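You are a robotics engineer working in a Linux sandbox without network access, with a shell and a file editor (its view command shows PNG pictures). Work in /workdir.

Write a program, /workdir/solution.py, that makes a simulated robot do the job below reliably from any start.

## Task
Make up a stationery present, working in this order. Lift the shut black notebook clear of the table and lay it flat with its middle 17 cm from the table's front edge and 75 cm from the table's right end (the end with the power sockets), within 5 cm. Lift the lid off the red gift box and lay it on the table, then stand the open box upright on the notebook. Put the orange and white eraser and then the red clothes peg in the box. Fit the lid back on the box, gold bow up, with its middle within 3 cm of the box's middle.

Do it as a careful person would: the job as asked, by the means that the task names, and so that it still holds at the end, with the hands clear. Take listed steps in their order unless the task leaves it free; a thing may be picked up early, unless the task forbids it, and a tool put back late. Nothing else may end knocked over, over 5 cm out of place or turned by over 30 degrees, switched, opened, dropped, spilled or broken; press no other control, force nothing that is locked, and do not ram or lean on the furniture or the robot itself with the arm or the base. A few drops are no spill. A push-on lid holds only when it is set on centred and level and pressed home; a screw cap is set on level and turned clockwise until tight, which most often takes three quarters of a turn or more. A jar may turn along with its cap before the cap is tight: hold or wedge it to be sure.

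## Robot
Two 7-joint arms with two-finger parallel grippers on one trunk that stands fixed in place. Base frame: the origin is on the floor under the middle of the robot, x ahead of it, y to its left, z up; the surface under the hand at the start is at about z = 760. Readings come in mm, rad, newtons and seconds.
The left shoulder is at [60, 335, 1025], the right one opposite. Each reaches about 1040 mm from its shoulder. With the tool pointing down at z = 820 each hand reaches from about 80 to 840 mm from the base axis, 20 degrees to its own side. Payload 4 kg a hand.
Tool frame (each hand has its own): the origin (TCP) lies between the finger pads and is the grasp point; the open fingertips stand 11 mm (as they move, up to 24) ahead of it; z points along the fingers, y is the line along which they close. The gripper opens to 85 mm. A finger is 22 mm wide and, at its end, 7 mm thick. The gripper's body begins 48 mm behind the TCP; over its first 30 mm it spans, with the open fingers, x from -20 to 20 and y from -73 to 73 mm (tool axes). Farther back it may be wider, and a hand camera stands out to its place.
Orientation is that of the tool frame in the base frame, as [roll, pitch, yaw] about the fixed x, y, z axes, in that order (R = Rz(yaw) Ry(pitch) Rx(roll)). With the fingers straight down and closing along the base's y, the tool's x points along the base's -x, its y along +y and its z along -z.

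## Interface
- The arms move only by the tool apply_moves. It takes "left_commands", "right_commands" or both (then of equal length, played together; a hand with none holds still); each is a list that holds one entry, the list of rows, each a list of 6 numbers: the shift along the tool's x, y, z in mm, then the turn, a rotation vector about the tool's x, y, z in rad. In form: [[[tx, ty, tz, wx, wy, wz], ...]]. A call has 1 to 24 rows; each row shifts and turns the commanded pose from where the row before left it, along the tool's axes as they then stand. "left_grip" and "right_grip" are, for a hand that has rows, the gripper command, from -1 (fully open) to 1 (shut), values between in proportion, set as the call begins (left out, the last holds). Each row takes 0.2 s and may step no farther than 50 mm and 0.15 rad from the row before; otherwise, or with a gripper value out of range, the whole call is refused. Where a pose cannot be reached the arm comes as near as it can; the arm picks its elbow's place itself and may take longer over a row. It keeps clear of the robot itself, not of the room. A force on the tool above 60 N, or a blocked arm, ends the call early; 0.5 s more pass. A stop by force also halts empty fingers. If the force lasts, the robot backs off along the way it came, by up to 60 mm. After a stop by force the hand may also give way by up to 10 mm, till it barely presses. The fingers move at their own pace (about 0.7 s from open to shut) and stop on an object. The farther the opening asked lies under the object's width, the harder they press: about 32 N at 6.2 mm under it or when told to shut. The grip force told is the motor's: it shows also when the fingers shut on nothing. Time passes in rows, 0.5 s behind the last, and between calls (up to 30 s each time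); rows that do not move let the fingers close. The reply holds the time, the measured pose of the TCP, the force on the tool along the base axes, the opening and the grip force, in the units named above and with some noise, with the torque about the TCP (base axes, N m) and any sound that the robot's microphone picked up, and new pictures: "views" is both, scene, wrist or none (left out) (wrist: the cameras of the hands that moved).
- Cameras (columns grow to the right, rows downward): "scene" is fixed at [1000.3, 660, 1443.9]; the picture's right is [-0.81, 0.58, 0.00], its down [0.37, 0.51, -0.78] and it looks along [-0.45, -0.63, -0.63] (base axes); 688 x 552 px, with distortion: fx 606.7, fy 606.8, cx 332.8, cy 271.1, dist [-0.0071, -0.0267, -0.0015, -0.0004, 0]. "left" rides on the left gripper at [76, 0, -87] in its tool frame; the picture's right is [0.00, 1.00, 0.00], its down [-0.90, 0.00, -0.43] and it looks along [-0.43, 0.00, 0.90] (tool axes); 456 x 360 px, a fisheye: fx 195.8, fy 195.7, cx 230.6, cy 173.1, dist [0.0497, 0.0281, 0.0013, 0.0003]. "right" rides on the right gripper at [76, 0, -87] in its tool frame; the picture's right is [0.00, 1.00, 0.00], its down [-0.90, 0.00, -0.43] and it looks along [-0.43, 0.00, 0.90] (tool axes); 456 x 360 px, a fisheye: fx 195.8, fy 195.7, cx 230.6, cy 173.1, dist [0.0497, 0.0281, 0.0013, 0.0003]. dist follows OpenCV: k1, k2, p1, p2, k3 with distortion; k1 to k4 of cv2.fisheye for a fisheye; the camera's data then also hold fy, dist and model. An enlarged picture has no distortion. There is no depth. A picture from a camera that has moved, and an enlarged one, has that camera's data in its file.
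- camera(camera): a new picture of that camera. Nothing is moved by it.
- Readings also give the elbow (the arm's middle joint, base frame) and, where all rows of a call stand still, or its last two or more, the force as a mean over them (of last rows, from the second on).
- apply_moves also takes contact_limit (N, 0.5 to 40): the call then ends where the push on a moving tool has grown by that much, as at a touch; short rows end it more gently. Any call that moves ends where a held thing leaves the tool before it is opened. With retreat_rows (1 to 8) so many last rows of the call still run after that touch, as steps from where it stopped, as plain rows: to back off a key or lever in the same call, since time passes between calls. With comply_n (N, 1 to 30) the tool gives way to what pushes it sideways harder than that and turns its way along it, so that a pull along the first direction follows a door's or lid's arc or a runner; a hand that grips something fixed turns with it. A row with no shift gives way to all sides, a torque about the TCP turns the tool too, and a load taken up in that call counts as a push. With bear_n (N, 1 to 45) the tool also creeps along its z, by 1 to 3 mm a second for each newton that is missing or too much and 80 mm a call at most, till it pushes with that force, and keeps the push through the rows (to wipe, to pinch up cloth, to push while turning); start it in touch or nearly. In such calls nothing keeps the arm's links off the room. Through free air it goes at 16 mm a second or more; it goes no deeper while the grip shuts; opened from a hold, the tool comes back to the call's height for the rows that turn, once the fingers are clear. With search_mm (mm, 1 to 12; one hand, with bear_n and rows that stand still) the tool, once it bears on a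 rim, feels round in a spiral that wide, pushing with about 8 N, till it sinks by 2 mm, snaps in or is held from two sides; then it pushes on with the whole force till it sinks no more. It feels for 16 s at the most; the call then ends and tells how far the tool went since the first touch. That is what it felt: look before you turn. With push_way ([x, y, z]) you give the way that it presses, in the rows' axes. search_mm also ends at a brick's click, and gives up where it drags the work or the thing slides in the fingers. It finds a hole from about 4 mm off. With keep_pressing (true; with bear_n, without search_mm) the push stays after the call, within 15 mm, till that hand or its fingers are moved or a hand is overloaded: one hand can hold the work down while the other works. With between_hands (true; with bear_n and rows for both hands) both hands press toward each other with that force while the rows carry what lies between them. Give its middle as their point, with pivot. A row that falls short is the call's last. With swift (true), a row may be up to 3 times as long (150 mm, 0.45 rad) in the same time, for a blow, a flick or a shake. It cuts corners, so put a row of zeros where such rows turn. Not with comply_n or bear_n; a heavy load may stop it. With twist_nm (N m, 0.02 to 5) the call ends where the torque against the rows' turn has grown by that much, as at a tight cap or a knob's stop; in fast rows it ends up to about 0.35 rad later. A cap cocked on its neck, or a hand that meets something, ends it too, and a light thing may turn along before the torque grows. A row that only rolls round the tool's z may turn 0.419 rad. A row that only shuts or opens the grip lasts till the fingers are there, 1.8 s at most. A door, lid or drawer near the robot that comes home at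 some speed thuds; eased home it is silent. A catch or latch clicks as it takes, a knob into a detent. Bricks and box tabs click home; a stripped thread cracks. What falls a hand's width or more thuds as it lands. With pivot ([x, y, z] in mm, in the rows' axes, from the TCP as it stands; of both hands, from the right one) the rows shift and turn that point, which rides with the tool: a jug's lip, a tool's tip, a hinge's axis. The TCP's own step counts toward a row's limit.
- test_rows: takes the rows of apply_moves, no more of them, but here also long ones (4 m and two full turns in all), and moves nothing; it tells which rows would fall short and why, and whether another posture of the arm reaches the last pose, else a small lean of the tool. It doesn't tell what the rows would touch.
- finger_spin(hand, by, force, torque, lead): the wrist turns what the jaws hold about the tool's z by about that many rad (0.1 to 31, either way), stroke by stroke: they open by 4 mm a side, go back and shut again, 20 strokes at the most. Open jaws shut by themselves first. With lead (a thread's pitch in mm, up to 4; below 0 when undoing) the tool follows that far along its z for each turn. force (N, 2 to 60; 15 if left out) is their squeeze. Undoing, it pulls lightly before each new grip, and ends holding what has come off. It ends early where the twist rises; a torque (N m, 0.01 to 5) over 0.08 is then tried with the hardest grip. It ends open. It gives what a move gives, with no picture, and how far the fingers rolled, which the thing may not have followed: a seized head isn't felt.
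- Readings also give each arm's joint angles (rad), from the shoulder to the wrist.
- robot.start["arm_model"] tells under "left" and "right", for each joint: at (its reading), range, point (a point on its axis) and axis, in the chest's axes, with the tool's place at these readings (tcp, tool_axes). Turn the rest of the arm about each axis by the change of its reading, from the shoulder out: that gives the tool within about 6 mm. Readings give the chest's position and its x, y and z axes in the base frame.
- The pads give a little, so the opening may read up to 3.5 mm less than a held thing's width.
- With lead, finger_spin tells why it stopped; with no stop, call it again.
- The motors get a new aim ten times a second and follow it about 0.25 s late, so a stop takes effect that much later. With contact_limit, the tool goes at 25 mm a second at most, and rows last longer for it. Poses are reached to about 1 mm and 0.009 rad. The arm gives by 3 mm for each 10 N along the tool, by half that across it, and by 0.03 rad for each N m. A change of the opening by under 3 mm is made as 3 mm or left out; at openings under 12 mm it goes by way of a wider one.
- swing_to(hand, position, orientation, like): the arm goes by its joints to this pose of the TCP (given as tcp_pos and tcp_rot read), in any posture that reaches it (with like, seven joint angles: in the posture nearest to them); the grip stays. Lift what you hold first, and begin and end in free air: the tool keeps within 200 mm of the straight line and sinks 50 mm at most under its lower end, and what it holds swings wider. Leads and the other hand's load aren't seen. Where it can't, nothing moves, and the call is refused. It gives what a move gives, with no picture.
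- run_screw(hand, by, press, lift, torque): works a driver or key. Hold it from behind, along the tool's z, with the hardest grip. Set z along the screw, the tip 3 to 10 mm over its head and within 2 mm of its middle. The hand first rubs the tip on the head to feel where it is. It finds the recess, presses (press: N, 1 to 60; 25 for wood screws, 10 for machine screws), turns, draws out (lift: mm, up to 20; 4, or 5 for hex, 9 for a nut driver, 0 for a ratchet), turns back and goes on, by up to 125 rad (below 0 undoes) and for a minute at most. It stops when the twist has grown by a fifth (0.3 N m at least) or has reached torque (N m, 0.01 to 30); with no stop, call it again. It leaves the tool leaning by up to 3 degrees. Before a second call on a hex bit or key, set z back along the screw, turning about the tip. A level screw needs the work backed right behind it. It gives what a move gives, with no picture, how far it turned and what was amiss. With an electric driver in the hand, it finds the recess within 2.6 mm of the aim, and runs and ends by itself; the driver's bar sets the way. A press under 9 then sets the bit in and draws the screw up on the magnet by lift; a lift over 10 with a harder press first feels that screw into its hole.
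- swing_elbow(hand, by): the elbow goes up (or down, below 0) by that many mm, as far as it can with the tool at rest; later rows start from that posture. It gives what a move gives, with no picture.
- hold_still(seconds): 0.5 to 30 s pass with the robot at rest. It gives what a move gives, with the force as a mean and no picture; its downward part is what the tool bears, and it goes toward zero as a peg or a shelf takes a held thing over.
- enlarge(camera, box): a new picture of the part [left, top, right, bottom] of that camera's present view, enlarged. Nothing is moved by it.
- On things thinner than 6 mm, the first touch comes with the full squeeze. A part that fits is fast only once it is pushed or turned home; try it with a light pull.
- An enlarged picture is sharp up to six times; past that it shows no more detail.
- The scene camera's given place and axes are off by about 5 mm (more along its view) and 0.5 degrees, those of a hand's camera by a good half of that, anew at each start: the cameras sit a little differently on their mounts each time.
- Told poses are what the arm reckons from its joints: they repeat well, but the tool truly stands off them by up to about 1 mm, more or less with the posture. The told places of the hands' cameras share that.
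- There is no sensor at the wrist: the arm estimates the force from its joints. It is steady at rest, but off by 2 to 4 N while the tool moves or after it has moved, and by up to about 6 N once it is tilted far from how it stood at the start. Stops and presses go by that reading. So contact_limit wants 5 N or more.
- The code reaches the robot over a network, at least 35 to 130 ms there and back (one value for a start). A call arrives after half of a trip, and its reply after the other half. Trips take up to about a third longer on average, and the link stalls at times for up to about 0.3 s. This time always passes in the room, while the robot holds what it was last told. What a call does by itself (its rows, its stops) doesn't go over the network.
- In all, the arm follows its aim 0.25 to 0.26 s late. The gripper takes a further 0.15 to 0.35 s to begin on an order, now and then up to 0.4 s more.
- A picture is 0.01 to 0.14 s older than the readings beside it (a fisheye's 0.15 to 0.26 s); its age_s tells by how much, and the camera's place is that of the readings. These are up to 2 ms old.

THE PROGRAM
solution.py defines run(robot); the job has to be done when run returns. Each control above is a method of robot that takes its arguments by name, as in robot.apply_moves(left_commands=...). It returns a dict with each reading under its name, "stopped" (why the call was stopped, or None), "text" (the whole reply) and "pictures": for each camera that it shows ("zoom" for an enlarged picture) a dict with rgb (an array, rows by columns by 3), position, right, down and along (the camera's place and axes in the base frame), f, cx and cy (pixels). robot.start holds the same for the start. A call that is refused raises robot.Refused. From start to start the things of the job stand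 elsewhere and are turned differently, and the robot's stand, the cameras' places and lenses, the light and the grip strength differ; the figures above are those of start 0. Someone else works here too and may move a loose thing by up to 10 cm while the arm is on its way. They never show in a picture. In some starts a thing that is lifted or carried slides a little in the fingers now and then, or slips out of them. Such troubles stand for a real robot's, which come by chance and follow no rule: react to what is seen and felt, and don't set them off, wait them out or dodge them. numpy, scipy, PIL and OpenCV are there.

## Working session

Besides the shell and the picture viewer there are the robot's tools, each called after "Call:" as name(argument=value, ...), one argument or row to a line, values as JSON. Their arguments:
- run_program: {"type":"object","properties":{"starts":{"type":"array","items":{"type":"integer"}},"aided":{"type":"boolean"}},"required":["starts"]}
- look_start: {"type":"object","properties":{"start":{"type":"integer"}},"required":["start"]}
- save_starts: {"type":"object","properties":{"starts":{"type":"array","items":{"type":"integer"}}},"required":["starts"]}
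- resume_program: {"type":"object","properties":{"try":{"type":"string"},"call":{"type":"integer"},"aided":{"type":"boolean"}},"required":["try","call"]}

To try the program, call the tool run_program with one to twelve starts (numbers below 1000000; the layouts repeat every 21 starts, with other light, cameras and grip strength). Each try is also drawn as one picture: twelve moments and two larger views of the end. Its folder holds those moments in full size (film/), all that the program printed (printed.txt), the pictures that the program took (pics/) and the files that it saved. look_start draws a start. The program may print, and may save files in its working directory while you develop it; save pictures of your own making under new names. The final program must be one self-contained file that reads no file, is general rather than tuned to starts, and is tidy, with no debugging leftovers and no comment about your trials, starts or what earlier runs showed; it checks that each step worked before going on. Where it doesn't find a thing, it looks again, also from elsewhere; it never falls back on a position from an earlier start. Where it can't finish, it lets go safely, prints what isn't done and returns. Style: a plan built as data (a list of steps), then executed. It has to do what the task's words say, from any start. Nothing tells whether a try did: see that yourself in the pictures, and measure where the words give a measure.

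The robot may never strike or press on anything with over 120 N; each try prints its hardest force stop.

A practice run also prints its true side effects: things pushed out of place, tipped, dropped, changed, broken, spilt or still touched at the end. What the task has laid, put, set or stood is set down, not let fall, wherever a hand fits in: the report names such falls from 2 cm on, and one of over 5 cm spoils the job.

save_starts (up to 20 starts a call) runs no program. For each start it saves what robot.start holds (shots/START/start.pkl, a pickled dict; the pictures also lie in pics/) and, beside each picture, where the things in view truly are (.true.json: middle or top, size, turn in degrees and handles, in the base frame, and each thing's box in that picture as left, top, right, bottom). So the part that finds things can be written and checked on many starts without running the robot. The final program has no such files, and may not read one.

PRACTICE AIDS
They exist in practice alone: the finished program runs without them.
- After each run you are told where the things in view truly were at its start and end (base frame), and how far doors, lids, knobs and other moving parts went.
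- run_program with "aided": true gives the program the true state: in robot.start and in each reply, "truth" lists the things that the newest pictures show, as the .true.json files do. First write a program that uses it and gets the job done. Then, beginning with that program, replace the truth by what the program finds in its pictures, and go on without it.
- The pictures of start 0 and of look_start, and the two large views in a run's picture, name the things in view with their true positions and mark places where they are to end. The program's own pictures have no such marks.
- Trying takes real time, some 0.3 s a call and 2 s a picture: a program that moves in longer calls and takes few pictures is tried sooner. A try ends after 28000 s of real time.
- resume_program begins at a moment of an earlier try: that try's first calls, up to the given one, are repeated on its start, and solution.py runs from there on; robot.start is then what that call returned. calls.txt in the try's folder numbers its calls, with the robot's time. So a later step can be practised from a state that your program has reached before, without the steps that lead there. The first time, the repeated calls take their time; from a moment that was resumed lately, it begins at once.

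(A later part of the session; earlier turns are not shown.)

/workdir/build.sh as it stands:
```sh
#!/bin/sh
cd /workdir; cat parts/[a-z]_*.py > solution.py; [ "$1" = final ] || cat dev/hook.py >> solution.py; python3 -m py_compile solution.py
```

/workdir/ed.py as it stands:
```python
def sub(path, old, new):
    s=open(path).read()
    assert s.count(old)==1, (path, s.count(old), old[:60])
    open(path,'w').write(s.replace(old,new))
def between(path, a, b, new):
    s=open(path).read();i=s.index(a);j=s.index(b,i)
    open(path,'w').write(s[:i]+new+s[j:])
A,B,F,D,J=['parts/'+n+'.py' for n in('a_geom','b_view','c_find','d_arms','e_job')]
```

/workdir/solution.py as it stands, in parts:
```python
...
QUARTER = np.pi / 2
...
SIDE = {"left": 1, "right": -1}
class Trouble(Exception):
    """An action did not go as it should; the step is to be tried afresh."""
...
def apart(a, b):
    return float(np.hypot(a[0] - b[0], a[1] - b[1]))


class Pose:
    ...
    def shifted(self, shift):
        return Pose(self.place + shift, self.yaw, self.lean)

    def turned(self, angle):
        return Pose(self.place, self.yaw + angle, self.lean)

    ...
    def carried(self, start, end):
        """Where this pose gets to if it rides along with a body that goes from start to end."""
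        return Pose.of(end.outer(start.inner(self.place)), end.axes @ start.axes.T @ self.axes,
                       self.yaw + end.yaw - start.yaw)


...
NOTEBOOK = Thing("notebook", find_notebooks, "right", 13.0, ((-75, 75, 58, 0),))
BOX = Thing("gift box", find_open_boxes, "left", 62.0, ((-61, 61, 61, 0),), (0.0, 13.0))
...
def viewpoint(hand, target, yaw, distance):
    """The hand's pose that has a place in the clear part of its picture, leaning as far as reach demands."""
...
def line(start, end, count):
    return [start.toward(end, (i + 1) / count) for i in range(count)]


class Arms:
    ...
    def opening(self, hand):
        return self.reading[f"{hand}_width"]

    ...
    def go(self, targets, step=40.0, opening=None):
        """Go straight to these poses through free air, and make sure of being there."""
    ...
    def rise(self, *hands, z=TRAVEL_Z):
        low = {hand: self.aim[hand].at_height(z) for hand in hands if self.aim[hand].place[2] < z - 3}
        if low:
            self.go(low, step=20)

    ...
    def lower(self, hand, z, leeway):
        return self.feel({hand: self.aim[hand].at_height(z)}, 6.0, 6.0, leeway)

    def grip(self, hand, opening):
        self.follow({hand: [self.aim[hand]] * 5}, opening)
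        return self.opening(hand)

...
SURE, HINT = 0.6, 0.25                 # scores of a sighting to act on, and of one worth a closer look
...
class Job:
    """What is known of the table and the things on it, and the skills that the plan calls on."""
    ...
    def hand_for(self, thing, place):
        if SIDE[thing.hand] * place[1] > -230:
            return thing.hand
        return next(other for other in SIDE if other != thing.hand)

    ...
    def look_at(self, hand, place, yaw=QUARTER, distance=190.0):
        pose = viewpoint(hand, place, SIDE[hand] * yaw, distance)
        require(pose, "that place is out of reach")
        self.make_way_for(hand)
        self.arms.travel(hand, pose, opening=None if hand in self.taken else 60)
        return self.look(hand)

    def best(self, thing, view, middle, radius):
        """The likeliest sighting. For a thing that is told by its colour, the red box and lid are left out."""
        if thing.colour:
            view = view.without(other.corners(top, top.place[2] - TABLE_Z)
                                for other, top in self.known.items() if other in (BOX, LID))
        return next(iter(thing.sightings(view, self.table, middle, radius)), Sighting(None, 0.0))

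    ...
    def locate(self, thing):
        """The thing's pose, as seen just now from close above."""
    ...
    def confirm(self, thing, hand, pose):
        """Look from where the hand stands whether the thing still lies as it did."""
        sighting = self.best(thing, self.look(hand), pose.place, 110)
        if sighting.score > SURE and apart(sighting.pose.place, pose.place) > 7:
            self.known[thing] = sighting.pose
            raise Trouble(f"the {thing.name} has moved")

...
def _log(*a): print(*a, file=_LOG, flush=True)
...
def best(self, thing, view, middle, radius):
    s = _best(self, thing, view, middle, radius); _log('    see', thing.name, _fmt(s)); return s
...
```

Call:
run_program(
  starts=[20,27,28,33,21,22,23,24,25,26,29,30],
)

```text
start 20: the program ran to its end; ended at 331 s after 166 calls; force stops 0; side effects: none; picture: runs/017_start20/film.png
truly, at the start (base frame, mm): notebook middle [421.0, -486.0, 766.0], turned 5.0 degrees; front strip top [490.0, 0.0, 760.0], turned -90.0 degrees; box lid middle [630.0, 150.0, 822.0], turned -90.0 degrees; craft table middle [795.0, 0.0, 380.0], turned -90.0 degrees; gift box middle [630.0, 150.0, 791.0], turned -90.0 degrees; eraser middle [742.0, -29.0, 766.0], turned 82.0 degrees; clothes peg middle [401.0, 248.0, 764.0], turned 10.0 degrees; red clothes peg leg middle [403.0, 255.0, 764.0], turned to -0.0 degrees (shut 0.0, open 15.0)
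truly, at the end (base frame, mm): notebook middle [531.0, -72.0, 766.0], turned 0.0 degrees; front strip top [490.0, 0.0, 760.0], turned -90.0 degrees; box lid middle [541.0, -76.0, 835.0], turned -90.0 degrees; craft table middle [795.0, 0.0, 380.0], turned -90.0 degrees; gift box middle [541.0, -77.0, 804.0], turned -90.0 degrees; glue gun cord middle [746.0, -487.0, 766.0]
truly, parts that move: red clothes peg leg turns from 0 (shut) to 15 (open) degrees: -0 at the start, -0 to -0 on the way, -0 at the end; glue gun switch turns from -12 (shut) to 12 (open) degrees: 12 at the start, 12 to 12 on the way, 12 at the end; glue gun trigger turns from 0 (shut) to 20 (open) degrees: -0 at the start, -0 to -0 on the way, -0 at the end
stand the box on the notebook: stopped in row 8 (left hand): the held thing left the tool; the commanded pose is now the measured one
The present is made up.
calls 166

start 27: the program ran to its end; ended at 300 s after 147 calls; force stops 0; side effects: none; picture: runs/017_start27/film.png
truly, at the start (base frame, mm): notebook middle [467.0, -116.0, 766.0], turned 169.0 degrees; front strip top [490.0, 0.0, 760.0], turned -90.0 degrees; box lid middle [630.0, 150.0, 822.0], turned -90.0 degrees; craft table middle [795.0, 0.0, 380.0], turned -90.0 degrees; gift box middle [630.0, 150.0, 791.0], turned -90.0 degrees; eraser middle [725.0, 28.0, 766.0], turned -32.0 degrees; clothes peg middle [458.0, 294.0, 764.0], turned -22.0 degrees; red clothes peg leg middle [464.0, 299.0, 764.0], turned to -0.0 degrees (shut 0.0, open 15.0); glue gun switch middle [756.0, -251.0, 782.0], turned to 12.0 degrees (shut -12.0, open 12.0); hot glue stick middle [797.0, -257.0, 834.0], turned 11.0 degrees
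truly, at the end (base frame, mm): notebook middle [536.0, -65.0, 766.0], turned -180.0 degrees; front strip top [490.0, 0.0, 760.0], turned -90.0 degrees; box lid middle [535.0, -69.0, 835.0], turned -90.0 degrees; craft table middle [795.0, 0.0, 380.0], turned -90.0 degrees; gift box middle [535.0, -70.0, 804.0], turned -90.0 degrees; glue gun cord middle [746.0, -487.0, 766.0]
truly, parts that move: red clothes peg leg turns from 0 (shut) to 15 (open) degrees: -0 at the start, -0 to -0 on the way, -0 at the end; glue gun switch turns from -12 (shut) to 12 (open) degrees: 12 at the start, 12 to 12 on the way, 12 at the end; glue gun trigger turns from 0 (shut) to 20 (open) degrees: -0 at the start, -0 to -0 on the way, -0 at the end
The present is made up.
calls 147

start 28: the program ran to its end; ended at 308 s after 154 calls; force stops 0; side effects: none; picture: runs/017_start28/film.png
truly, at the start (base frame, mm): notebook middle [372.0, -101.0, 766.0], turned 157.0 degrees; front strip top [440.0, 0.0, 760.0], turned -90.0 degrees; box lid middle [580.0, 150.0, 822.0], turned -90.0 degrees; craft table middle [745.0, 0.0, 380.0], turned -90.0 degrees; gift box middle [580.0, 150.0, 791.0], turned -90.0 degrees; eraser middle [713.0, -25.0, 766.0], turned -69.0 degrees; clothes peg middle [411.0, 492.0, 764.0], turned 106.0 degrees; red clothes peg leg middle [404.0, 494.0, 764.0], turned to -0.0 degrees (shut 0.0, open 15.0); hot glue stick middle [747.0, -257.0, 834.0], turned 11.0 degrees; glue gun switch middle [706.0, -251.0, 782.0], turned to 12.0 degrees (shut -12.0, open 12.0); glitter bauble middle [749.0, -163.0, 775.0], turned 41.0 degrees
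truly, at the end (base frame, mm): notebook middle [488.0, -72.0, 766.0], turned 180.0 degrees; front strip top [440.0, 0.0, 760.0], turned -90.0 degrees; box lid middle [494.0, -78.0, 835.0], turned -90.0 degrees; craft table middle [745.0, 0.0, 380.0], turned -90.0 degrees; gift box middle [493.0, -79.0, 804.0], turned -90.0 degrees; glue gun cord middle [696.0, -487.0, 766.0]; sweet tray middle [675.0, 690.0, 774.0], turned -90.0 degrees; glue gun plug middle [673.0, -735.0, 806.0], turned 180.0 degrees
truly, parts that move: red clothes peg leg turns from 0 (shut) to 15 (open) degrees: -0 at the start, -0 to -0 on the way, -0 at the end; glue gun switch turns from -12 (shut) to 12 (open) degrees: 12 at the start, 12 to 12 on the way, 12 at the end; glue gun trigger turns from 0 (shut) to 20 (open) degrees: -0 at the start, -0 to -0 on the way, -0 at the end
The present is made up.
calls 154

start 33: the program ran to its end; ended at 296 s after 146 calls; force stops 0; side effects: none; picture: runs/017_start33/film.png
truly, at the start (base frame, mm): notebook middle [551.0, -215.0, 766.0], turned 176.0 degrees; front strip top [490.0, 0.0, 760.0], turned -90.0 degrees; box lid middle [630.0, 150.0, 822.0], turned -90.0 degrees; craft table middle [795.0, 0.0, 380.0], turned -90.0 degrees; gift box middle [630.0, 150.0, 791.0], turned -90.0 degrees; eraser middle [735.0, -115.0, 766.0], turned 102.0 degrees; clothes peg middle [589.0, 484.0, 764.0], turned -127.0 degrees; red clothes peg leg middle [592.0, 477.0, 764.0], turned to -0.0 degrees (shut 0.0, open 15.0)
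truly, at the end (base frame, mm): notebook middle [541.0, -68.0, 766.0], turned 180.0 degrees; front strip top [490.0, 0.0, 760.0], turned -90.0 degrees; box lid middle [545.0, -72.0, 835.0], turned -90.0 degrees; craft table middle [795.0, 0.0, 380.0], turned -90.0 degrees; gift box middle [544.0, -72.0, 804.0], turned -90.0 degrees; glue gun cord middle [746.0, -487.0, 766.0]
truly, parts that move: red clothes peg leg turns from 0 (shut) to 15 (open) degrees: -0 at the start, -0 to -0 on the way, -0 at the end; glue gun trigger turns from 0 (shut) to 20 (open) degrees: -0 at the start, -0 to -0 on the way, -0 at the end; glue gun switch turns from -12 (shut) to 12 (open) degrees: 12 at the start, 12 to 12 on the way, 12 at the end; glue gun stand turns from 55 (shut) to 0 (open) degrees: -0 at the start, -0 to -0 on the way, -0 at the end
The present is made up.
calls 146

start 21: the program ran to its end; ended at 320 s after 157 calls; force stops 0; side effects: none; picture: runs/017_start21/film.png
truly, at the start (base frame, mm): notebook middle [565.0, -224.0, 766.0], turned 65.0 degrees; front strip top [540.0, -50.0, 760.0], turned -90.0 degrees; box lid middle [680.0, 100.0, 822.0], turned -90.0 degrees; craft table middle [845.0, -50.0, 380.0], turned -90.0 degrees; gift box middle [680.0, 100.0, 791.0], turned -90.0 degrees; eraser middle [721.0, -85.0, 766.0], turned -98.0 degrees; clothes peg middle [606.0, 443.0, 764.0], turned -144.0 degrees
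truly, at the end (base frame, mm): notebook middle [583.0, -116.0, 766.0], turned 90.0 degrees; box lid middle [590.0, -120.0, 835.0], turned -90.0 degrees; craft table middle [845.0, -50.0, 380.0], turned -90.0 degrees; gift box middle [589.0, -120.0, 804.0], turned -90.0 degrees; wrapped sweet middle [721.0, 601.0, 772.0], turned -99.0 degrees
truly, parts that move: red clothes peg leg turns from 0 (shut) to 15 (open) degrees: -0 at the start, -0 to -0 on the way, -0 at the end; glue gun trigger turns from 0 (shut) to 20 (open) degrees: -0 at the start, -0 to -0 on the way, -0 at the end; glue gun switch turns from -12 (shut) to 12 (open) degrees: 12 at the start, 12 to 12 on the way, 12 at the end; glue gun stand turns from 55 (shut) to 0 (open) degrees: -0 at the start, -0 to -0 on the way, -0 at the end
The present is made up.
calls 157

start 22: the program ran to its end; ended at 290 s after 146 calls; force stops 0; side effects: none; picture: runs/017_start22/film.png
truly, at the start (base frame, mm): notebook middle [465.0, -275.0, 766.0], turned 178.0 degrees; front strip top [490.0, -100.0, 760.0], turned -90.0 degrees; box lid middle [630.0, 50.0, 822.0], turned -90.0 degrees; craft table middle [795.0, -100.0, 380.0], turned -90.0 degrees; gift box middle [630.0, 50.0, 791.0], turned -90.0 degrees; eraser middle [709.0, -213.0, 766.0], turned 81.0 degrees; clothes peg middle [466.0, 144.0, 764.0], turned 47.0 degrees; red clothes peg leg middle [464.0, 151.0, 764.0], turned to -0.0 degrees (shut 0.0, open 15.0); hot glue stick middle [797.0, -357.0, 834.0], turned 11.0 degrees; glue gun switch middle [756.0, -351.0, 782.0], turned to 12.0 degrees (shut -12.0, open 12.0); glue gun feed collar middle [821.0, -352.0, 822.0], slid to -0.0 (shut 0.0, open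 4.0); glitter bauble middle [799.0, -263.0, 775.0], turned 41.0 degrees; glue gun middle [808.0, -355.0, 800.0], turned 11.0 degrees; glue gun trigger middle [814.0, -354.0, 788.0], turned to -0.0 degrees (shut 0.0, open 20.0); wooden star middle [822.0, -244.0, 765.0], turned -170.0 degrees; frosted craft berry middle [838.0, -189.0, 768.0], turned -104.0 degrees
truly, at the end (base frame, mm): notebook middle [538.0, -172.0, 766.0], turned 180.0 degrees; front strip top [490.0, -100.0, 760.0], turned -90.0 degrees; box lid middle [540.0, -176.0, 835.0], turned -90.0 degrees; craft table middle [795.0, -100.0, 380.0], turned -90.0 degrees; gift box middle [541.0, -177.0, 804.0], turned -90.0 degrees
truly, parts that move: red clothes peg leg turns from 0 (shut) to 15 (open) degrees: -0 at the start, -0 to -0 on the way, -0 at the end; glue gun switch turns from -12 (shut) to 12 (open) degrees: 12 at the start, 12 to 12 on the way, 12 at the end; glue gun feed collar slides from 0 (shut) to 4 (open) mm: -0 at the start, -0 to -0 on the way, -0 at the end; glue gun trigger turns from 0 (shut) to 20 (open) degrees: -0 at the start, -0 to -0 on the way, -0 at the end
The present is made up.
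calls 146

start 23: the program ran to its end; ended at 316 s after 155 calls; force stops 0; side effects: none; picture: runs/017_start23/film.png
truly, at the start (base frame, mm): notebook middle [525.0, -372.0, 766.0], turned 114.0 degrees; front strip top [540.0, -50.0, 760.0], turned -90.0 degrees; box lid middle [680.0, 100.0, 822.0], turned -90.0 degrees; craft table middle [845.0, -50.0, 380.0], turned -90.0 degrees; gift box middle [680.0, 100.0, 791.0], turned -90.0 degrees; eraser middle [758.0, -190.0, 766.0], turned 65.0 degrees; clothes peg middle [447.0, 336.0, 764.0], turned -156.0 degrees; red clothes peg leg middle [446.0, 328.0, 764.0], turned to -0.0 degrees (shut 0.0, open 15.0)
truly, at the end (base frame, mm): notebook middle [588.0, -119.0, 766.0], turned 90.0 degrees; front strip top [540.0, -50.0, 760.0], turned -90.0 degrees; box lid middle [592.0, -120.0, 835.0], turned -90.0 degrees; craft table middle [845.0, -50.0, 380.0], turned -90.0 degrees; gift box middle [592.0, -120.0, 804.0], turned -90.0 degrees
truly, parts that move: red clothes peg leg turns from 0 (shut) to 15 (open) degrees: -0 at the start, -0 to -0 on the way, -0 at the end; glue gun trigger turns from 0 (shut) to 20 (open) degrees: -0 at the start, -0 to -0 on the way, -0 at the end; glue gun switch turns from -12 (shut) to 12 (open) degrees: 12 at the start, 12 to 12 on the way, 12 at the end; glue gun stand turns from 55 (shut) to 0 (open) degrees: -0 at the start, -0 to -0 on the way, -0 at the end
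The present is made up.
calls 155

start 24: the program ran to its end; ended at 314 s after 155 calls; force stops 0; side effects: none; picture: runs/017_start24/film.png
truly, at the start (base frame, mm): notebook middle [517.0, -502.0, 766.0], turned 126.0 degrees; front strip top [490.0, -100.0, 760.0], turned -90.0 degrees; box lid middle [630.0, 50.0, 822.0], turned -90.0 degrees; craft table middle [795.0, -100.0, 380.0], turned -90.0 degrees; gift box middle [630.0, 50.0, 791.0], turned -90.0 degrees; eraser middle [692.0, -260.0, 766.0], turned 98.0 degrees; clothes peg middle [585.0, 300.0, 764.0], turned -155.0 degrees; glue gun switch middle [756.0, -351.0, 782.0], turned to 12.0 degrees (shut -12.0, open 12.0); hot glue stick middle [797.0, -357.0, 834.0], turned 11.0 degrees; red clothes peg leg middle [584.0, 292.0, 764.0], turned to -0.0 degrees (shut 0.0, open 15.0); glue gun feed collar middle [821.0, -352.0, 822.0], slid to -0.0 (shut 0.0, open 4.0); glitter bauble middle [799.0, -263.0, 775.0], turned 41.0 degrees; glue gun middle [808.0, -355.0, 800.0], turned 11.0 degrees; glue gun trigger middle [814.0, -354.0, 788.0], turned to -0.0 degrees (shut 0.0, open 20.0)
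truly, at the end (base frame, mm): notebook middle [536.0, -173.0, 766.0], turned 90.0 degrees; front strip top [490.0, -100.0, 760.0], turned -90.0 degrees; box lid middle [543.0, -174.0, 835.0], turned -90.0 degrees; craft table middle [795.0, -100.0, 380.0], turned -90.0 degrees; gift box middle [543.0, -175.0, 804.0], turned -90.0 degrees
truly, parts that move: glue gun switch turns from -12 (shut) to 12 (open) degrees: 12 at the start, 12 to 12 on the way, 12 at the end; red clothes peg leg turns from 0 (shut) to 15 (open) degrees: -0 at the start, -0 to -0 on the way, -0 at the end; glue gun feed collar slides from 0 (shut) to 4 (open) mm: -0 at the start, -0 to -0 on the way, -0 at the end; glue gun trigger turns from 0 (shut) to 20 (open) degrees: -0 at the start, -0 to -0 on the way, -0 at the end; glue gun stand turns from 55 (shut) to 0 (open) degrees: -0 at the start, -0 to -0 on the way, -0 at the end
The present is made up.
calls 155

start 25: the program ran to its end; ended at 333 s after 162 calls; force stops 0; side effects: none; picture: runs/017_start25/film.png
truly, at the start (base frame, mm): notebook middle [459.0, -276.0, 766.0], turned -178.0 degrees; front strip top [440.0, -50.0, 760.0], turned -90.0 degrees; box lid middle [580.0, 100.0, 822.0], turned -90.0 degrees; craft table middle [745.0, -50.0, 380.0], turned -90.0 degrees; gift box middle [580.0, 100.0, 791.0], turned -90.0 degrees; eraser middle [608.0, -164.0, 766.0], turned 24.0 degrees; clothes peg middle [490.0, 481.0, 764.0], turned 145.0 degrees; red clothes peg leg middle [483.0, 478.0, 764.0], turned to -0.0 degrees (shut 0.0, open 15.0); hot glue stick middle [747.0, -307.0, 834.0], turned 11.0 degrees
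truly, at the end (base frame, mm): notebook middle [489.0, -120.0, 766.0], turned 179.0 degrees; box lid middle [494.0, -123.0, 835.0], turned -90.0 degrees; craft table middle [745.0, -50.0, 380.0], turned -90.0 degrees; gift box middle [493.0, -123.0, 804.0], turned -90.0 degrees; wrapped sweet middle [621.0, 601.0, 772.0], turned -99.0 degrees; wrapped sweet middle [657.0, 601.0, 772.0], turned -90.0 degrees; wrapped sweet middle [621.0, 679.0, 772.0], turned -84.0 degrees; glue gun cord middle [696.0, -537.0, 766.0]; wrapped sweet middle [693.0, 601.0, 772.0], turned -88.0 degrees; sweet tray middle [675.0, 640.0, 774.0], turned -90.0 degrees; wrapped sweet middle [657.0, 679.0, 772.0], turned -93.0 degrees; glue gun switch middle [706.0, -301.0, 782.0], turned to 12.0 degrees (shut -12.0, open 12.0); wrapped sweet middle [693.0, 679.0, 772.0], turned -92.0 degrees; wrapped sweet middle [729.0, 601.0, 772.0], turned -79.0 degrees
truly, parts that move: red clothes peg leg turns from 0 (shut) to 15 (open) degrees: -0 at the start, -0 to -0 on the way, -0 at the end; glue gun trigger turns from 0 (shut) to 20 (open) degrees: -0 at the start, -0 to -0 on the way, -0 at the end; glue gun stand turns from 55 (shut) to 0 (open) degrees: -0 at the start, -0 to -0 on the way, -0 at the end; glue gun switch turns from -12 (shut) to 12 (open) degrees: 12 at the start, 12 to 12 on the way, 12 at the end
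fit the lid on the box: the fingers did not close on the lid
The present is made up.
calls 162

start 26: the program ran to its end; ended at 356 s after 173 calls; force stops 0; side effects: none; picture: runs/017_start26/film.png
truly, at the start (base frame, mm): notebook middle [499.0, -524.0, 766.0], turned -125.0 degrees; front strip top [490.0, -50.0, 760.0], turned -90.0 degrees; box lid middle [630.0, 100.0, 822.0], turned -90.0 degrees; craft table middle [795.0, -50.0, 380.0], turned -90.0 degrees; gift box middle [630.0, 100.0, 791.0], turned -90.0 degrees; eraser middle [724.0, -159.0, 766.0], turned -14.0 degrees; clothes peg middle [510.0, 86.0, 764.0], turned 35.0 degrees; red clothes peg leg middle [509.0, 94.0, 764.0], turned to -0.0 degrees (shut 0.0, open 15.0)
truly, at the end (base frame, mm): notebook middle [538.0, -114.0, 766.0], turned -90.0 degrees; front strip top [490.0, -50.0, 760.0], turned -90.0 degrees; box lid middle [543.0, -116.0, 835.0], turned -89.0 degrees; craft table middle [795.0, -50.0, 380.0], turned -90.0 degrees; gift box middle [543.0, -116.0, 804.0], turned -89.0 degrees
truly, parts that move: red clothes peg leg turns from 0 (shut) to 15 (open) degrees: -0 at the start, -0 to -0 on the way, -0 at the end; glue gun switch turns from -12 (shut) to 12 (open) degrees: 12 at the start, 12 to 12 on the way, 12 at the end; glue gun trigger turns from 0 (shut) to 20 (open) degrees: -0 at the start, -0 to -0 on the way, -0 at the end; glue gun stand turns from 55 (shut) to 0 (open) degrees: -0 at the start, -0 to -0 on the way, -0 at the end
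lift the notebook and lay it at its place: the fingers met something beside the notebook
The present is made up.
calls 173

start 29: the program ran to its end; ended at 299 s after 147 calls; force stops 0; side effects: none; picture: runs/017_start29/film.png
truly, at the start (base frame, mm): notebook middle [584.0, -195.0, 766.0], turned -47.0 degrees; front strip top [540.0, -50.0, 760.0], turned -90.0 degrees; box lid middle [680.0, 100.0, 822.0], turned -90.0 degrees; craft table middle [845.0, -50.0, 380.0], turned -90.0 degrees; gift box middle [680.0, 100.0, 791.0], turned -90.0 degrees; eraser middle [742.0, -122.0, 766.0], turned 41.0 degrees; clothes peg middle [558.0, 170.0, 764.0], turned 35.0 degrees; red clothes peg leg middle [557.0, 178.0, 764.0], turned to -0.0 degrees (shut 0.0, open 15.0)
truly, at the end (base frame, mm): notebook middle [586.0, -119.0, 766.0], turned -90.0 degrees; front strip top [540.0, -50.0, 760.0], turned -90.0 degrees; box lid middle [594.0, -122.0, 835.0], turned -90.0 degrees; craft table middle [845.0, -50.0, 380.0], turned -90.0 degrees; gift box middle [593.0, -122.0, 804.0], turned -90.0 degrees
truly, parts that move: red clothes peg leg turns from 0 (shut) to 15 (open) degrees: -0 at the start, -0 to -0 on the way, -0 at the end; glue gun switch turns from -12 (shut) to 12 (open) degrees: 12 at the start, 12 to 12 on the way, 12 at the end; glue gun feed collar slides from 0 (shut) to 4 (open) mm: -0 at the start, -0 to -0 on the way, -0 at the end; glue gun trigger turns from 0 (shut) to 20 (open) degrees: -0 at the start, -0 to -0 on the way, -0 at the end
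The present is made up.
calls 147

start 30: the program ran to its end; ended at 294 s after 146 calls; force stops 0; side effects: none; picture: runs/017_start30/film.png
truly, at the start (base frame, mm): notebook middle [472.0, -198.0, 766.0], turned 76.0 degrees; front strip top [490.0, -100.0, 760.0], turned -90.0 degrees; box lid middle [630.0, 50.0, 822.0], turned -90.0 degrees; craft table middle [795.0, -100.0, 380.0], turned -90.0 degrees; gift box middle [630.0, 50.0, 791.0], turned -90.0 degrees; eraser middle [638.0, -300.0, 766.0], turned 122.0 degrees; clothes peg middle [515.0, 316.0, 764.0], turned -99.0 degrees
truly, at the end (base frame, mm): notebook middle [540.0, -170.0, 766.0], turned 90.0 degrees; box lid middle [545.0, -172.0, 835.0], turned -91.0 degrees; craft table middle [795.0, -100.0, 380.0], turned -90.0 degrees; gift box middle [545.0, -173.0, 804.0], turned -91.0 degrees; wrapped sweet middle [671.0, 551.0, 772.0], turned -99.0 degrees; wrapped sweet middle [671.0, 629.0, 772.0], turned -84.0 degrees; wrapped sweet middle [707.0, 551.0, 772.0], turned -90.0 degrees; sweet tray middle [725.0, 590.0, 774.0], turned -90.0 degrees
truly, parts that move: red clothes peg leg turns from 0 (shut) to 15 (open) degrees: -0 at the start, -0 to -0 on the way, -0 at the end; glue gun trigger turns from 0 (shut) to 20 (open) degrees: -0 at the start, -0 to -0 on the way, -0 at the end; glue gun switch turns from -12 (shut) to 12 (open) degrees: 12 at the start, 12 to 12 on the way, 12 at the end; glue gun stand turns from 55 (shut) to 0 (open) degrees: -0 at the start, -0 to -0 on the way, -0 at the end
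The present is made up.
calls 146
```

View /workdir/runs/017_start26/film.png

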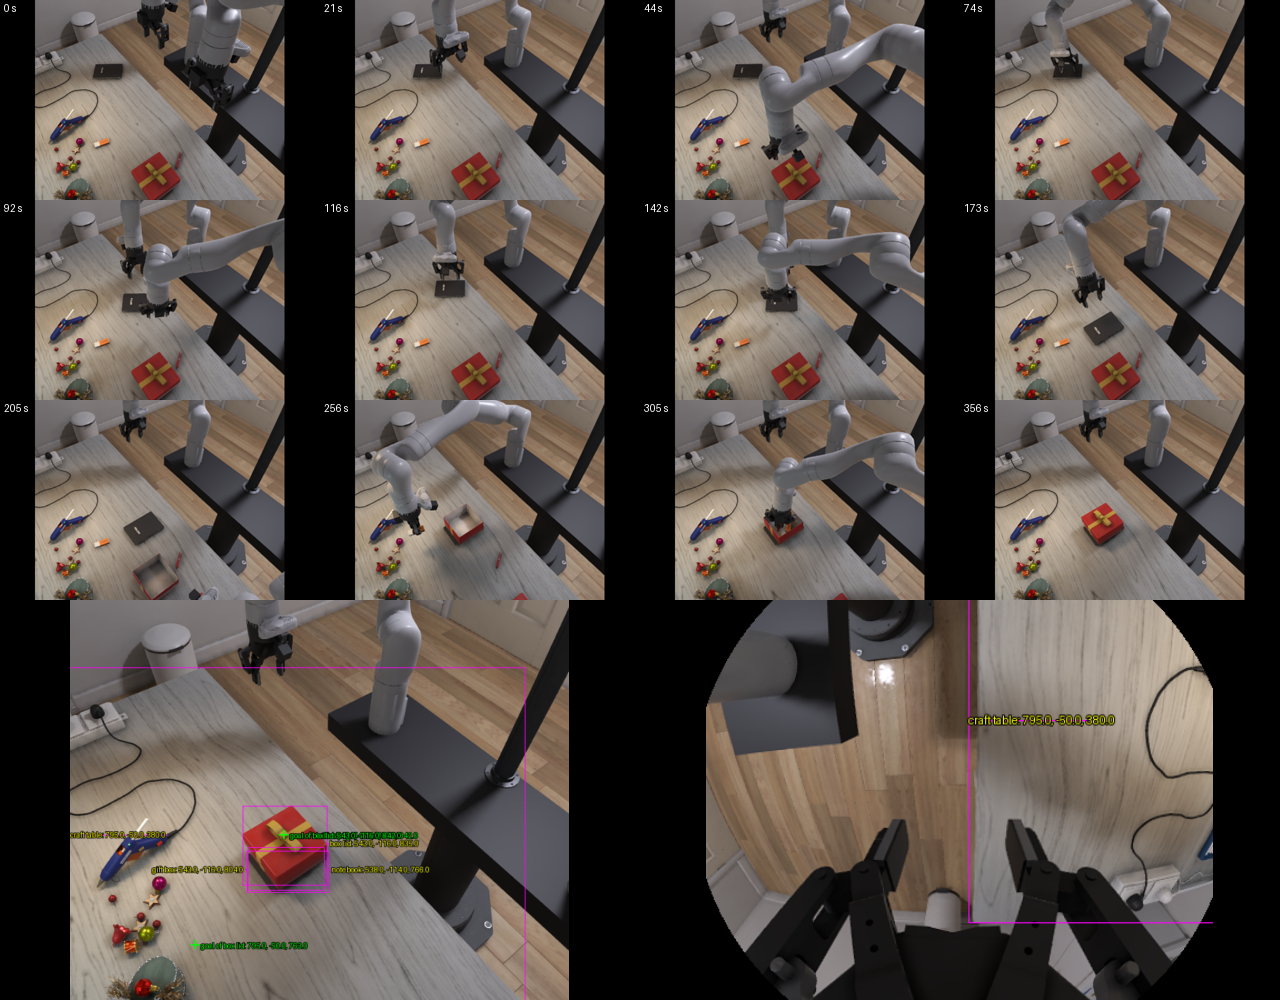

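```bash
cd /workdir && cat > st.py <<'EOF'
import sys,glob,re,collections,numpy as np
# scores of close looks (all but the survey), lowest first; second touches
R=collections.defaultdict(list);second=[]
for d in sorted(sum((glob.glob('runs/'+a) for a in sys.argv[1:]),[])):
    sec='';n=0;prev=''
    for l in open(d+'/log.txt'):
        if l.startswith('== ') and not l.startswith('== ->'):sec=l[3:].strip()
        m=re.match(r' *(\d+) camera',l)
        if m:n=m[1]
        m=re.match(r' *see (\D+) ([\d.]+)',l)
        if m and sec!='find the table':R[m[1]].append((float(m[2]),d[5:].replace('_start','/'),n))
        m=re.match(r' *fit .*-> ([\d.]+)',l)
        if m:R['fit'].append((float(m[1]),d[5:].replace('_start','/'),n))
for k,v in R.items():
    v.sort();print(k,len(v),'p5 %.2f p50 %.2f'%tuple(np.percentile([x[0] for x in v],[5,50])),' '.join('%.2f:%s#%s'%x for x in v[:9]))
EOF
python3 st.py '015*' '017*'
```

```text
lid 251 p5 0.81 p50 0.93 0.75:015/16#173 0.76:015/16#120 0.78:015/12#121 0.78:015/16#68 0.80:015/16#153 0.80:015/17#123 0.80:015/17#70 0.80:017/20#82 0.81:015/10#87
notebook 162 p5 0.79 p50 0.86 0.72:015/15#34 0.72:017/21#34 0.76:015/15#61 0.76:017/21#28 0.76:017/28#34 0.76:017/30#37 0.77:015/19#34 0.78:017/26#65 0.79:017/21#30
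gift box 178 p5 0.92 p50 1.00 0.86:015/18#79 0.86:017/26#102 0.87:015/15#82 0.88:015/16#72 0.88:017/23#81 0.90:015/2#79 0.90:017/27#74 0.91:015/2#101 0.91:017/22#95
eraser 51 p5 0.85 p50 1.00 0.02:015/12#88 0.43:017/30#90 0.71:015/18#94 1.00:015/10#117 1.00:015/10#119 1.00:015/11#94 1.00:015/11#96 1.00:015/12#86 1.00:015/13#100
clothes peg 50 p5 1.00 p50 1.00 1.00:015/10#135 1.00:015/10#137 1.00:015/11#115 1.00:015/11#117 1.00:015/11#121 1.00:015/11#123 1.00:015/12#104 1.00:015/12#106 1.00:015/13#132
fit 50 p5 0.95 p50 1.00 0.93:017/26#160 0.95:015/9#143 0.95:017/23#142 0.96:015/10#160 0.96:015/17#132 0.96:015/19#138 0.96:015/2#138 0.96:017/20#153 0.96:017/30#133
```

```bash
cd /workdir && python3 - <<'EOF'
from ed import *
between(J,"    def locate(self","    def confirm(self",'''    def locate(self, thing):
        """The thing's pose, as seen just now from close above."""
        for place in self.leads(thing):
            for yaw in (QUARTER, QUARTER, np.pi, np.pi):
                hand = self.hand_for(thing, place)
                if not viewpoint(hand, place, SIDE[hand] * yaw, 190.0):
                    break
                sighting = self.best(thing, self.look_at(hand, place, yaw), place, 120)
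                if sighting.score > SURE and apart(sighting.pose.place, place) < 20:
                    self.known[thing] = sighting.pose
                    return sighting.pose
                if sighting.score > HINT:
                    place = sighting.pose.place
                elif yaw == np.pi:
                    break
        raise Trouble(f"the {thing.name} is nowhere to be seen")

''')
EOF
cat > dev/inject.py <<'EOF'


# ---- development: drop what is held at a chosen place, once
import os as _os
_S = int(_os.getcwd().split('start')[-1].split('_')[0].split('/')[0]) if 'start' in _os.getcwd() else -1
_CASES = CASES
_carry = Job.carry
_state = {'step': '', 'done': False}
_att2 = attempt
def attempt(job, step):
    _state['step'] = step.name
    return _att2(job, step)
def carry(self, hand, target, step=25.0):
    case = _CASES.get(_S)
    if case and not _state['done'] and case[0] in _state['step'] and hand in self.taken:
        thing, pose, grasp = self.taken[hand]
        ref = self.known[NOTEBOOK if thing is BOX else BOX].place
        a = self.arms.aim[hand]
        if len(case) > 2:
            if apart(target.place, a.place) > 30:
                end = a.turned(case[3]); end = end.shifted(np.r_[ref[:2] + case[1:3], 0] - pose.carried(grasp, end).place * (1, 1, 0))
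                self.arms.go({hand: end}); self.arms.lower(hand, grasp.place[2] + 16, 20); self.arms.grip(hand, self.arms.opening(hand) + 10); self.arms.rise(hand)
                _state['done'] = True; _log('>> INJECT', case); self.arms.grip(hand, 0); raise Trouble('injected')
        else:
            path = line(a, target, 200); d = np.array([apart(pose.carried(grasp, p).place, ref) for p in path]) - case[1]
            if d[0] * d[-1] < 0:
                self.arms.go({hand: path[np.abs(d).argmin()]}, step); self.arms.grip(hand, 60); self.arms.rise(hand, z=950); self.arms.grip(hand, 0)
                _state['done'] = True; _log('>> INJECT', case); raise Trouble('injected')
    return _carry(self, hand, target, step)
Job.carry = carry
_leads = Job.leads
_fails = [0]
def leads(self, thing):
    yield from _leads(self, thing)
    _fails[0] += 1
    if _fails[0] > 0: raise SystemError('gave up')
Job.leads = leads
_run3 = run
def run(robot):
    try: _run3(robot)
    except SystemError as e: print(e)
EOF
cat > inj.sh <<'EOF'
#!/bin/sh
cd /workdir; ./build.sh; echo "CASES = $1" >> solution.py; cat dev/inject.py >> solution.py; python3 -m py_compile solution.py
EOF
chmod +x inj.sh; ./inj.sh "{42:('lay the lid',25),43:('lay the lid',55),44:('lay the lid',75),45:('lay the lid',100),50:('fit the lid',40),51:('fit the lid',80),54:('stand',65),59:('stand',95)}"
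```

```text
(no output)
```

Call:
run_program(
  starts=[42,43,44,45,50,51,54,59],
  aided=true,
)

```text
start 42: the program ran to its end; ended at 350 s after 174 calls; force stops 0; side effects: none; picture: runs/018_start42/film.png
truly, at the start (base frame, mm): notebook middle [565.0, -224.0, 766.0], turned 65.0 degrees; front strip top [540.0, -50.0, 760.0], turned -90.0 degrees; box lid middle [680.0, 100.0, 822.0], turned -90.0 degrees; craft table middle [845.0, -50.0, 380.0], turned -90.0 degrees; gift box middle [680.0, 100.0, 791.0], turned -90.0 degrees; eraser middle [721.0, -85.0, 766.0], turned -98.0 degrees; clothes peg middle [606.0, 444.0, 764.0], turned -144.0 degrees
truly, at the end (base frame, mm): notebook middle [588.0, -112.0, 766.0], turned 90.0 degrees; box lid middle [595.0, -113.0, 835.0], turned -90.0 degrees; craft table middle [845.0, -50.0, 380.0], turned -90.0 degrees; gift box middle [594.0, -113.0, 804.0], turned -90.0 degrees; wrapped sweet middle [721.0, 601.0, 772.0], turned -99.0 degrees
truly, parts that move: red clothes peg leg turns from 0 (shut) to 15 (open) degrees: -0 at the start, -0 to -0 on the way, -0 at the end; glue gun trigger turns from 0 (shut) to 20 (open) degrees: -0 at the start, -0 to -0 on the way, -0 at the end; glue gun switch turns from -12 (shut) to 12 (open) degrees: 12 at the start, 12 to 12 on the way, 12 at the end
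lay the lid on the table: injected
The present is made up.
calls 174

start 43: the program ran to its end; ended at 281 s after 164 calls; force stops 0; side effects: box lid was let fall 3 cm into its place; picture: runs/018_start43/film.png
truly, at the start (base frame, mm): notebook middle [465.0, -275.0, 766.0], turned 178.0 degrees; front strip top [490.0, -100.0, 760.0], turned -90.0 degrees; box lid middle [630.0, 50.0, 822.0], turned -90.0 degrees; craft table middle [795.0, -100.0, 380.0], turned -90.0 degrees; gift box middle [630.0, 50.0, 791.0], turned -90.0 degrees; eraser middle [709.0, -213.0, 766.0], turned 82.0 degrees; clothes peg middle [466.0, 144.0, 764.0], turned 47.0 degrees; red clothes peg leg middle [464.0, 151.0, 764.0], turned to -0.0 degrees (shut 0.0, open 15.0)
truly, at the end (base frame, mm): notebook middle [542.0, -169.0, 766.0], turned 180.0 degrees; front strip top [490.0, -100.0, 760.0], turned -90.0 degrees; box lid middle [627.0, 140.0, 815.0], turned -86.0 degrees; craft table middle [795.0, -100.0, 380.0], turned -90.0 degrees; gift box middle [630.0, 50.0, 791.0], turned -90.0 degrees; eraser middle [709.0, -213.0, 766.0], turned 82.0 degrees; clothes peg middle [466.0, 144.0, 764.0], turned 47.0 degrees; glue gun plug middle [723.0, -835.0, 806.0], turned 180.0 degrees; wrapped sweet middle [671.0, 551.0, 772.0], turned -99.0 degrees; red clothes peg leg middle [464.0, 151.0, 764.0], turned to -0.0 degrees (shut 0.0, open 15.0); wrapped sweet middle [671.0, 629.0, 772.0], turned -84.0 degrees; lamp plug middle [817.0, -835.0, 806.0], turned 90.0 degrees; glue gun cord middle [746.0, -587.0, 766.0]; wrapped sweet middle [707.0, 551.0, 772.0], turned -90.0 degrees; wrapped sweet middle [707.0, 629.0, 772.0], turned -93.0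 degrees; sweet tray middle [725.0, 590.0, 774.0], turned -90.0 degrees
truly, parts that move: red clothes peg leg turns from 0 (shut) to 15 (open) degrees: -0 at the start, -0 to -0 on the way, -0 at the end; glue gun trigger turns from 0 (shut) to 20 (open) degrees: -0 at the start, -0 to -0 on the way, -0 at the end; glue gun switch turns from -12 (shut) to 12 (open) degrees: 12 at the start, 12 to 12 on the way, 12 at the end
lay the lid on the table: injected
calls 164
gave up

start 44: the program ran to its end; ended at 264 s after 145 calls; force stops 0; side effects: box lid was let fall 3 cm into its place; picture: runs/018_start44/film.png
truly, at the start (base frame, mm): notebook middle [525.0, -372.0, 766.0], turned 114.0 degrees; front strip top [540.0, -50.0, 760.0], turned -90.0 degrees; box lid middle [680.0, 100.0, 822.0], turned -90.0 degrees; craft table middle [845.0, -50.0, 380.0], turned -90.0 degrees; gift box middle [680.0, 100.0, 791.0], turned -90.0 degrees; eraser middle [758.0, -190.0, 766.0], turned 65.0 degrees; clothes peg middle [447.0, 336.0, 764.0], turned -156.0 degrees; red clothes peg leg middle [446.0, 328.0, 764.0], turned to -0.0 degrees (shut 0.0, open 15.0)
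truly, at the end (base frame, mm): notebook middle [589.0, -119.0, 766.0], turned 90.0 degrees; front strip top [540.0, -50.0, 760.0], turned -90.0 degrees; box lid middle [673.0, 200.0, 816.0], turned -82.0 degrees; craft table middle [845.0, -50.0, 380.0], turned -90.0 degrees; gift box middle [680.0, 100.0, 791.0], turned -90.0 degrees; eraser middle [758.0, -190.0, 766.0], turned 65.0 degrees; clothes peg middle [447.0, 336.0, 764.0], turned -156.0 degrees; red clothes peg leg middle [446.0, 328.0, 764.0], turned to -0.0 degrees (shut 0.0, open 15.0); glue gun plug middle [773.0, -785.0, 806.0], turned 180.0 degrees; wrapped sweet middle [721.0, 601.0, 772.0], turned -99.0 degrees; lamp plug middle [867.0, -785.0, 806.0], turned 90.0 degrees
truly, parts that move: red clothes peg leg turns from 0 (shut) to 15 (open) degrees: -0 at the start, -0 to -0 on the way, -0 at the end; glue gun switch turns from -12 (shut) to 12 (open) degrees: 12 at the start, 12 to 12 on the way, 12 at the end; glue gun trigger turns from 0 (shut) to 20 (open) degrees: -0 at the start, -0 to -0 on the way, -0 at the end; glue gun stand turns from 55 (shut) to 0 (open) degrees: -0 at the start, -0 to -0 on the way, -0 at the end
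lay the lid on the table: injected
calls 145
gave up

start 45: the program ran to its end; ended at 415 s after 210 calls; force stops 0; side effects: none; picture: runs/018_start45/film.png
truly, at the start (base frame, mm): notebook middle [517.0, -502.0, 766.0], turned 126.0 degrees; front strip top [490.0, -100.0, 760.0], turned -90.0 degrees; box lid middle [630.0, 50.0, 822.0], turned -90.0 degrees; craft table middle [795.0, -100.0, 380.0], turned -90.0 degrees; gift box middle [630.0, 50.0, 791.0], turned -90.0 degrees; eraser middle [692.0, -260.0, 766.0], turned 98.0 degrees; clothes peg middle [585.0, 300.0, 764.0], turned -155.0 degrees; red clothes peg leg middle [584.0, 292.0, 764.0], turned to -0.0 degrees (shut 0.0, open 15.0)
truly, at the end (base frame, mm): notebook middle [534.0, -173.0, 766.0], turned 90.0 degrees; front strip top [490.0, -100.0, 760.0], turned -90.0 degrees; box lid middle [538.0, -175.0, 835.0], turned -90.0 degrees; craft table middle [795.0, -100.0, 380.0], turned -90.0 degrees; gift box middle [538.0, -176.0, 804.0], turned -91.0 degrees
truly, parts that move: red clothes peg leg turns from 0 (shut) to 15 (open) degrees: -0 at the start, -0 to -0 on the way, -0 at the end; glue gun switch turns from -12 (shut) to 12 (open) degrees: 12 at the start, 12 to 12 on the way, 12 at the end; glue gun trigger turns from 0 (shut) to 20 (open) degrees: -0 at the start, -0 to -0 on the way, -0 at the end; glue gun stand turns from 55 (shut) to 0 (open) degrees: -0 at the start, -0 to -0 on the way, -0 at the end
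lift the notebook and lay it at its place: stopped in row 5 (left hand): the held thing left the tool; the commanded pose is now the measured one
lay the lid on the table: injected
lay the lid on the table: the fingers met something on their way to the lid
stand the box on the notebook: stopped in row 11 (left hand): the held thing left the tool; the commanded pose is now the measured one
The present is made up.
calls 210

start 50: the program ran to its end; ended at 461 s after 247 calls; force stops 0; side effects: gift box lid was dropped, not set down; box lid was let fall 7 cm into its place; picture: runs/018_start50/film.png
truly, at the start (base frame, mm): notebook middle [584.0, -195.0, 766.0], turned -47.0 degrees; front strip top [540.0, -50.0, 760.0], turned -90.0 degrees; box lid middle [680.0, 100.0, 822.0], turned -90.0 degrees; craft table middle [845.0, -50.0, 380.0], turned -90.0 degrees; gift box middle [680.0, 100.0, 791.0], turned -90.0 degrees; eraser middle [742.0, -122.0, 766.0], turned 41.0 degrees; clothes peg middle [558.0, 170.0, 764.0], turned 35.0 degrees; red clothes peg leg middle [557.0, 178.0, 764.0], turned to -0.0 degrees (shut 0.0, open 15.0)
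truly, at the end (base frame, mm): notebook middle [588.0, -124.0, 766.0], turned -90.0 degrees; box lid middle [567.0, -19.0, 820.0], turned -75.0 degrees; craft table middle [845.0, -50.0, 380.0], turned -90.0 degrees; gift box middle [586.0, -127.0, 804.0], turned -90.0 degrees; eraser middle [569.0, -115.0, 783.0], turned -136.0 degrees; clothes peg middle [599.0, -150.0, 781.0], turned 45.0 degrees; glue gun plug middle [773.0, -785.0, 806.0], turned 180.0 degrees; wrapped sweet middle [721.0, 601.0, 772.0], turned -99.0 degrees; lamp plug middle [867.0, -785.0, 806.0], turned 90.0 degrees
truly, parts that move: red clothes peg leg turns from 0 (shut) to 15 (open) degrees: -0 at the start, -0 to -0 on the way, -0 at the end; glue gun trigger turns from 0 (shut) to 20 (open) degrees: -0 at the start, -0 to -0 on the way, -0 at the end; glue gun stand turns from 55 (shut) to 0 (open) degrees: -0 at the start, -0 to -0 on the way, -0 at the end; glue gun switch turns from -12 (shut) to 12 (open) degrees: 12 at the start, 12 to 12 on the way, 12 at the end
fit the lid on the box: injected
calls 247
gave up

start 51: the program ran to its end; ended at 505 s after 262 calls; force stops 0; side effects: gift box lid was dropped, not set down; box lid was let fall 7 cm into its place; picture: runs/018_start51/film.png
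truly, at the start (base frame, mm): notebook middle [472.0, -198.0, 766.0], turned 76.0 degrees; front strip top [490.0, -100.0, 760.0], turned -90.0 degrees; box lid middle [630.0, 50.0, 822.0], turned -90.0 degrees; craft table middle [795.0, -100.0, 380.0], turned -90.0 degrees; gift box middle [630.0, 50.0, 791.0], turned -90.0 degrees; eraser middle [638.0, -300.0, 766.0], turned 122.0 degrees; clothes peg middle [515.0, 316.0, 764.0], turned -99.0 degrees; red clothes peg leg middle [521.0, 312.0, 764.0], turned to -0.0 degrees (shut 0.0, open 15.0)
truly, at the end (base frame, mm): notebook middle [543.0, -175.0, 766.0], turned 90.0 degrees; box lid middle [540.0, -78.0, 820.0], turned -88.0 degrees; craft table middle [795.0, -100.0, 380.0], turned -90.0 degrees; gift box middle [542.0, -172.0, 804.0], turned -89.0 degrees; eraser middle [530.0, -153.0, 783.0], turned 46.0 degrees; clothes peg middle [559.0, -182.0, 781.0], turned -134.0 degrees; glue gun plug middle [723.0, -835.0, 806.0], turned 180.0 degrees; wrapped sweet middle [671.0, 551.0, 772.0], turned -99.0 degrees; wrapped sweet middle [671.0, 629.0, 772.0], turned -84.0 degrees; lamp plug middle [817.0, -835.0, 806.0], turned 90.0 degrees; glue gun cord middle [746.0, -587.0, 766.0]; wrapped sweet middle [707.0, 551.0, 772.0], turned -90.0 degrees; wrapped sweet middle [707.0, 629.0, 772.0], turned -93.0 degrees; sweet tray middle [725.0, 590.0, 774.0], turned -90.0 degrees; wrapped sweet middle [743.0, 551.0, 772.0], turned -88.0 degrees
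truly, parts that move: red clothes peg leg turns from 0 (shut) to 15 (open) degrees: -0 at the start, -0 to -0 on the way, -0 at the end; glue gun trigger turns from 0 (shut) to 20 (open) degrees: -0 at the start, -0 to -0 on the way, -0 at the end; glue gun switch turns from -12 (shut) to 12 (open) degrees: 12 at the start, 12 to 12 on the way, 12 at the end; glue gun stand turns from 55 (shut) to 0 (open) degrees: -0 at the start, -0 to -0 on the way, -0 at the end
put the eraser in the box: the fingers did not close on the eraser
fit the lid on the box: injected
calls 262
gave up

start 54: the program ran to its end; ended at 325 s after 160 calls; force stops 0; side effects: none; picture: runs/018_start54/film.png
truly, at the start (base frame, mm): notebook middle [551.0, -215.0, 766.0], turned 176.0 degrees; front strip top [490.0, 0.0, 760.0], turned -90.0 degrees; box lid middle [630.0, 150.0, 822.0], turned -90.0 degrees; craft table middle [795.0, 0.0, 380.0], turned -90.0 degrees; gift box middle [630.0, 150.0, 791.0], turned -90.0 degrees; eraser middle [735.0, -115.0, 766.0], turned 102.0 degrees; clothes peg middle [588.0, 484.0, 764.0], turned -127.0 degrees
truly, at the end (base frame, mm): notebook middle [541.0, -67.0, 766.0], turned -180.0 degrees; front strip top [490.0, 0.0, 760.0], turned -90.0 degrees; box lid middle [544.0, -68.0, 835.0], turned -90.0 degrees; craft table middle [795.0, 0.0, 380.0], turned -90.0 degrees; gift box middle [544.0, -70.0, 804.0], turned -90.0 degrees; wrapped sweet middle [707.0, 651.0, 772.0], turned -90.0 degrees; glue gun cord middle [746.0, -487.0, 766.0]
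truly, parts that move: red clothes peg leg turns from 0 (shut) to 15 (open) degrees: -0 at the start, -0 to -0 on the way, -0 at the end; glue gun trigger turns from 0 (shut) to 20 (open) degrees: -0 at the start, -0 to -0 on the way, -0 at the end; glue gun switch turns from -12 (shut) to 12 (open) degrees: 12 at the start, 12 to 12 on the way, 12 at the end; glue gun stand turns from 55 (shut) to 0 (open) degrees: -0 at the start, -0 to -0 on the way, -0 at the end
stand the box on the notebook: injected
The present is made up.
calls 160

start 59: the program ran to its end; ended at 320 s after 160 calls; force stops 0; side effects: none; picture: runs/018_start59/film.png
truly, at the start (base frame, mm): notebook middle [515.0, -50.0, 766.0], turned -95.0 degrees; front strip top [540.0, 0.0, 760.0], turned -90.0 degrees; box lid middle [680.0, 150.0, 822.0], turned -90.0 degrees; craft table middle [845.0, 0.0, 380.0], turned -90.0 degrees; gift box middle [680.0, 150.0, 791.0], turned -90.0 degrees; eraser middle [696.0, -227.0, 766.0], turned 146.0 degrees; clothes peg middle [582.0, 465.0, 764.0], turned 12.0 degrees; red clothes peg leg middle [584.0, 472.0, 764.0], turned to -0.0 degrees (shut 0.0, open 15.0)
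truly, at the end (base frame, mm): notebook middle [585.0, -66.0, 766.0], turned -90.0 degrees; box lid middle [587.0, -72.0, 835.0], turned -90.0 degrees; craft table middle [845.0, 0.0, 380.0], turned -90.0 degrees; gift box middle [587.0, -73.0, 804.0], turned -90.0 degrees
truly, parts that move: red clothes peg leg turns from 0 (shut) to 15 (open) degrees: -0 at the start, -0 to -0 on the way, -0 at the end; glue gun switch turns from -12 (shut) to 12 (open) degrees: 12 at the start, 12 to 12 on the way, 12 at the end; glue gun trigger turns from 0 (shut) to 20 (open) degrees: -0 at the start, -0 to -0 on the way, -0 at the end; glue gun stand turns from 55 (shut) to 0 (open) degrees: -0 at the start, -0 to -0 on the way, -0 at the end
stand the box on the notebook: injected
The present is made up.
calls 160
```

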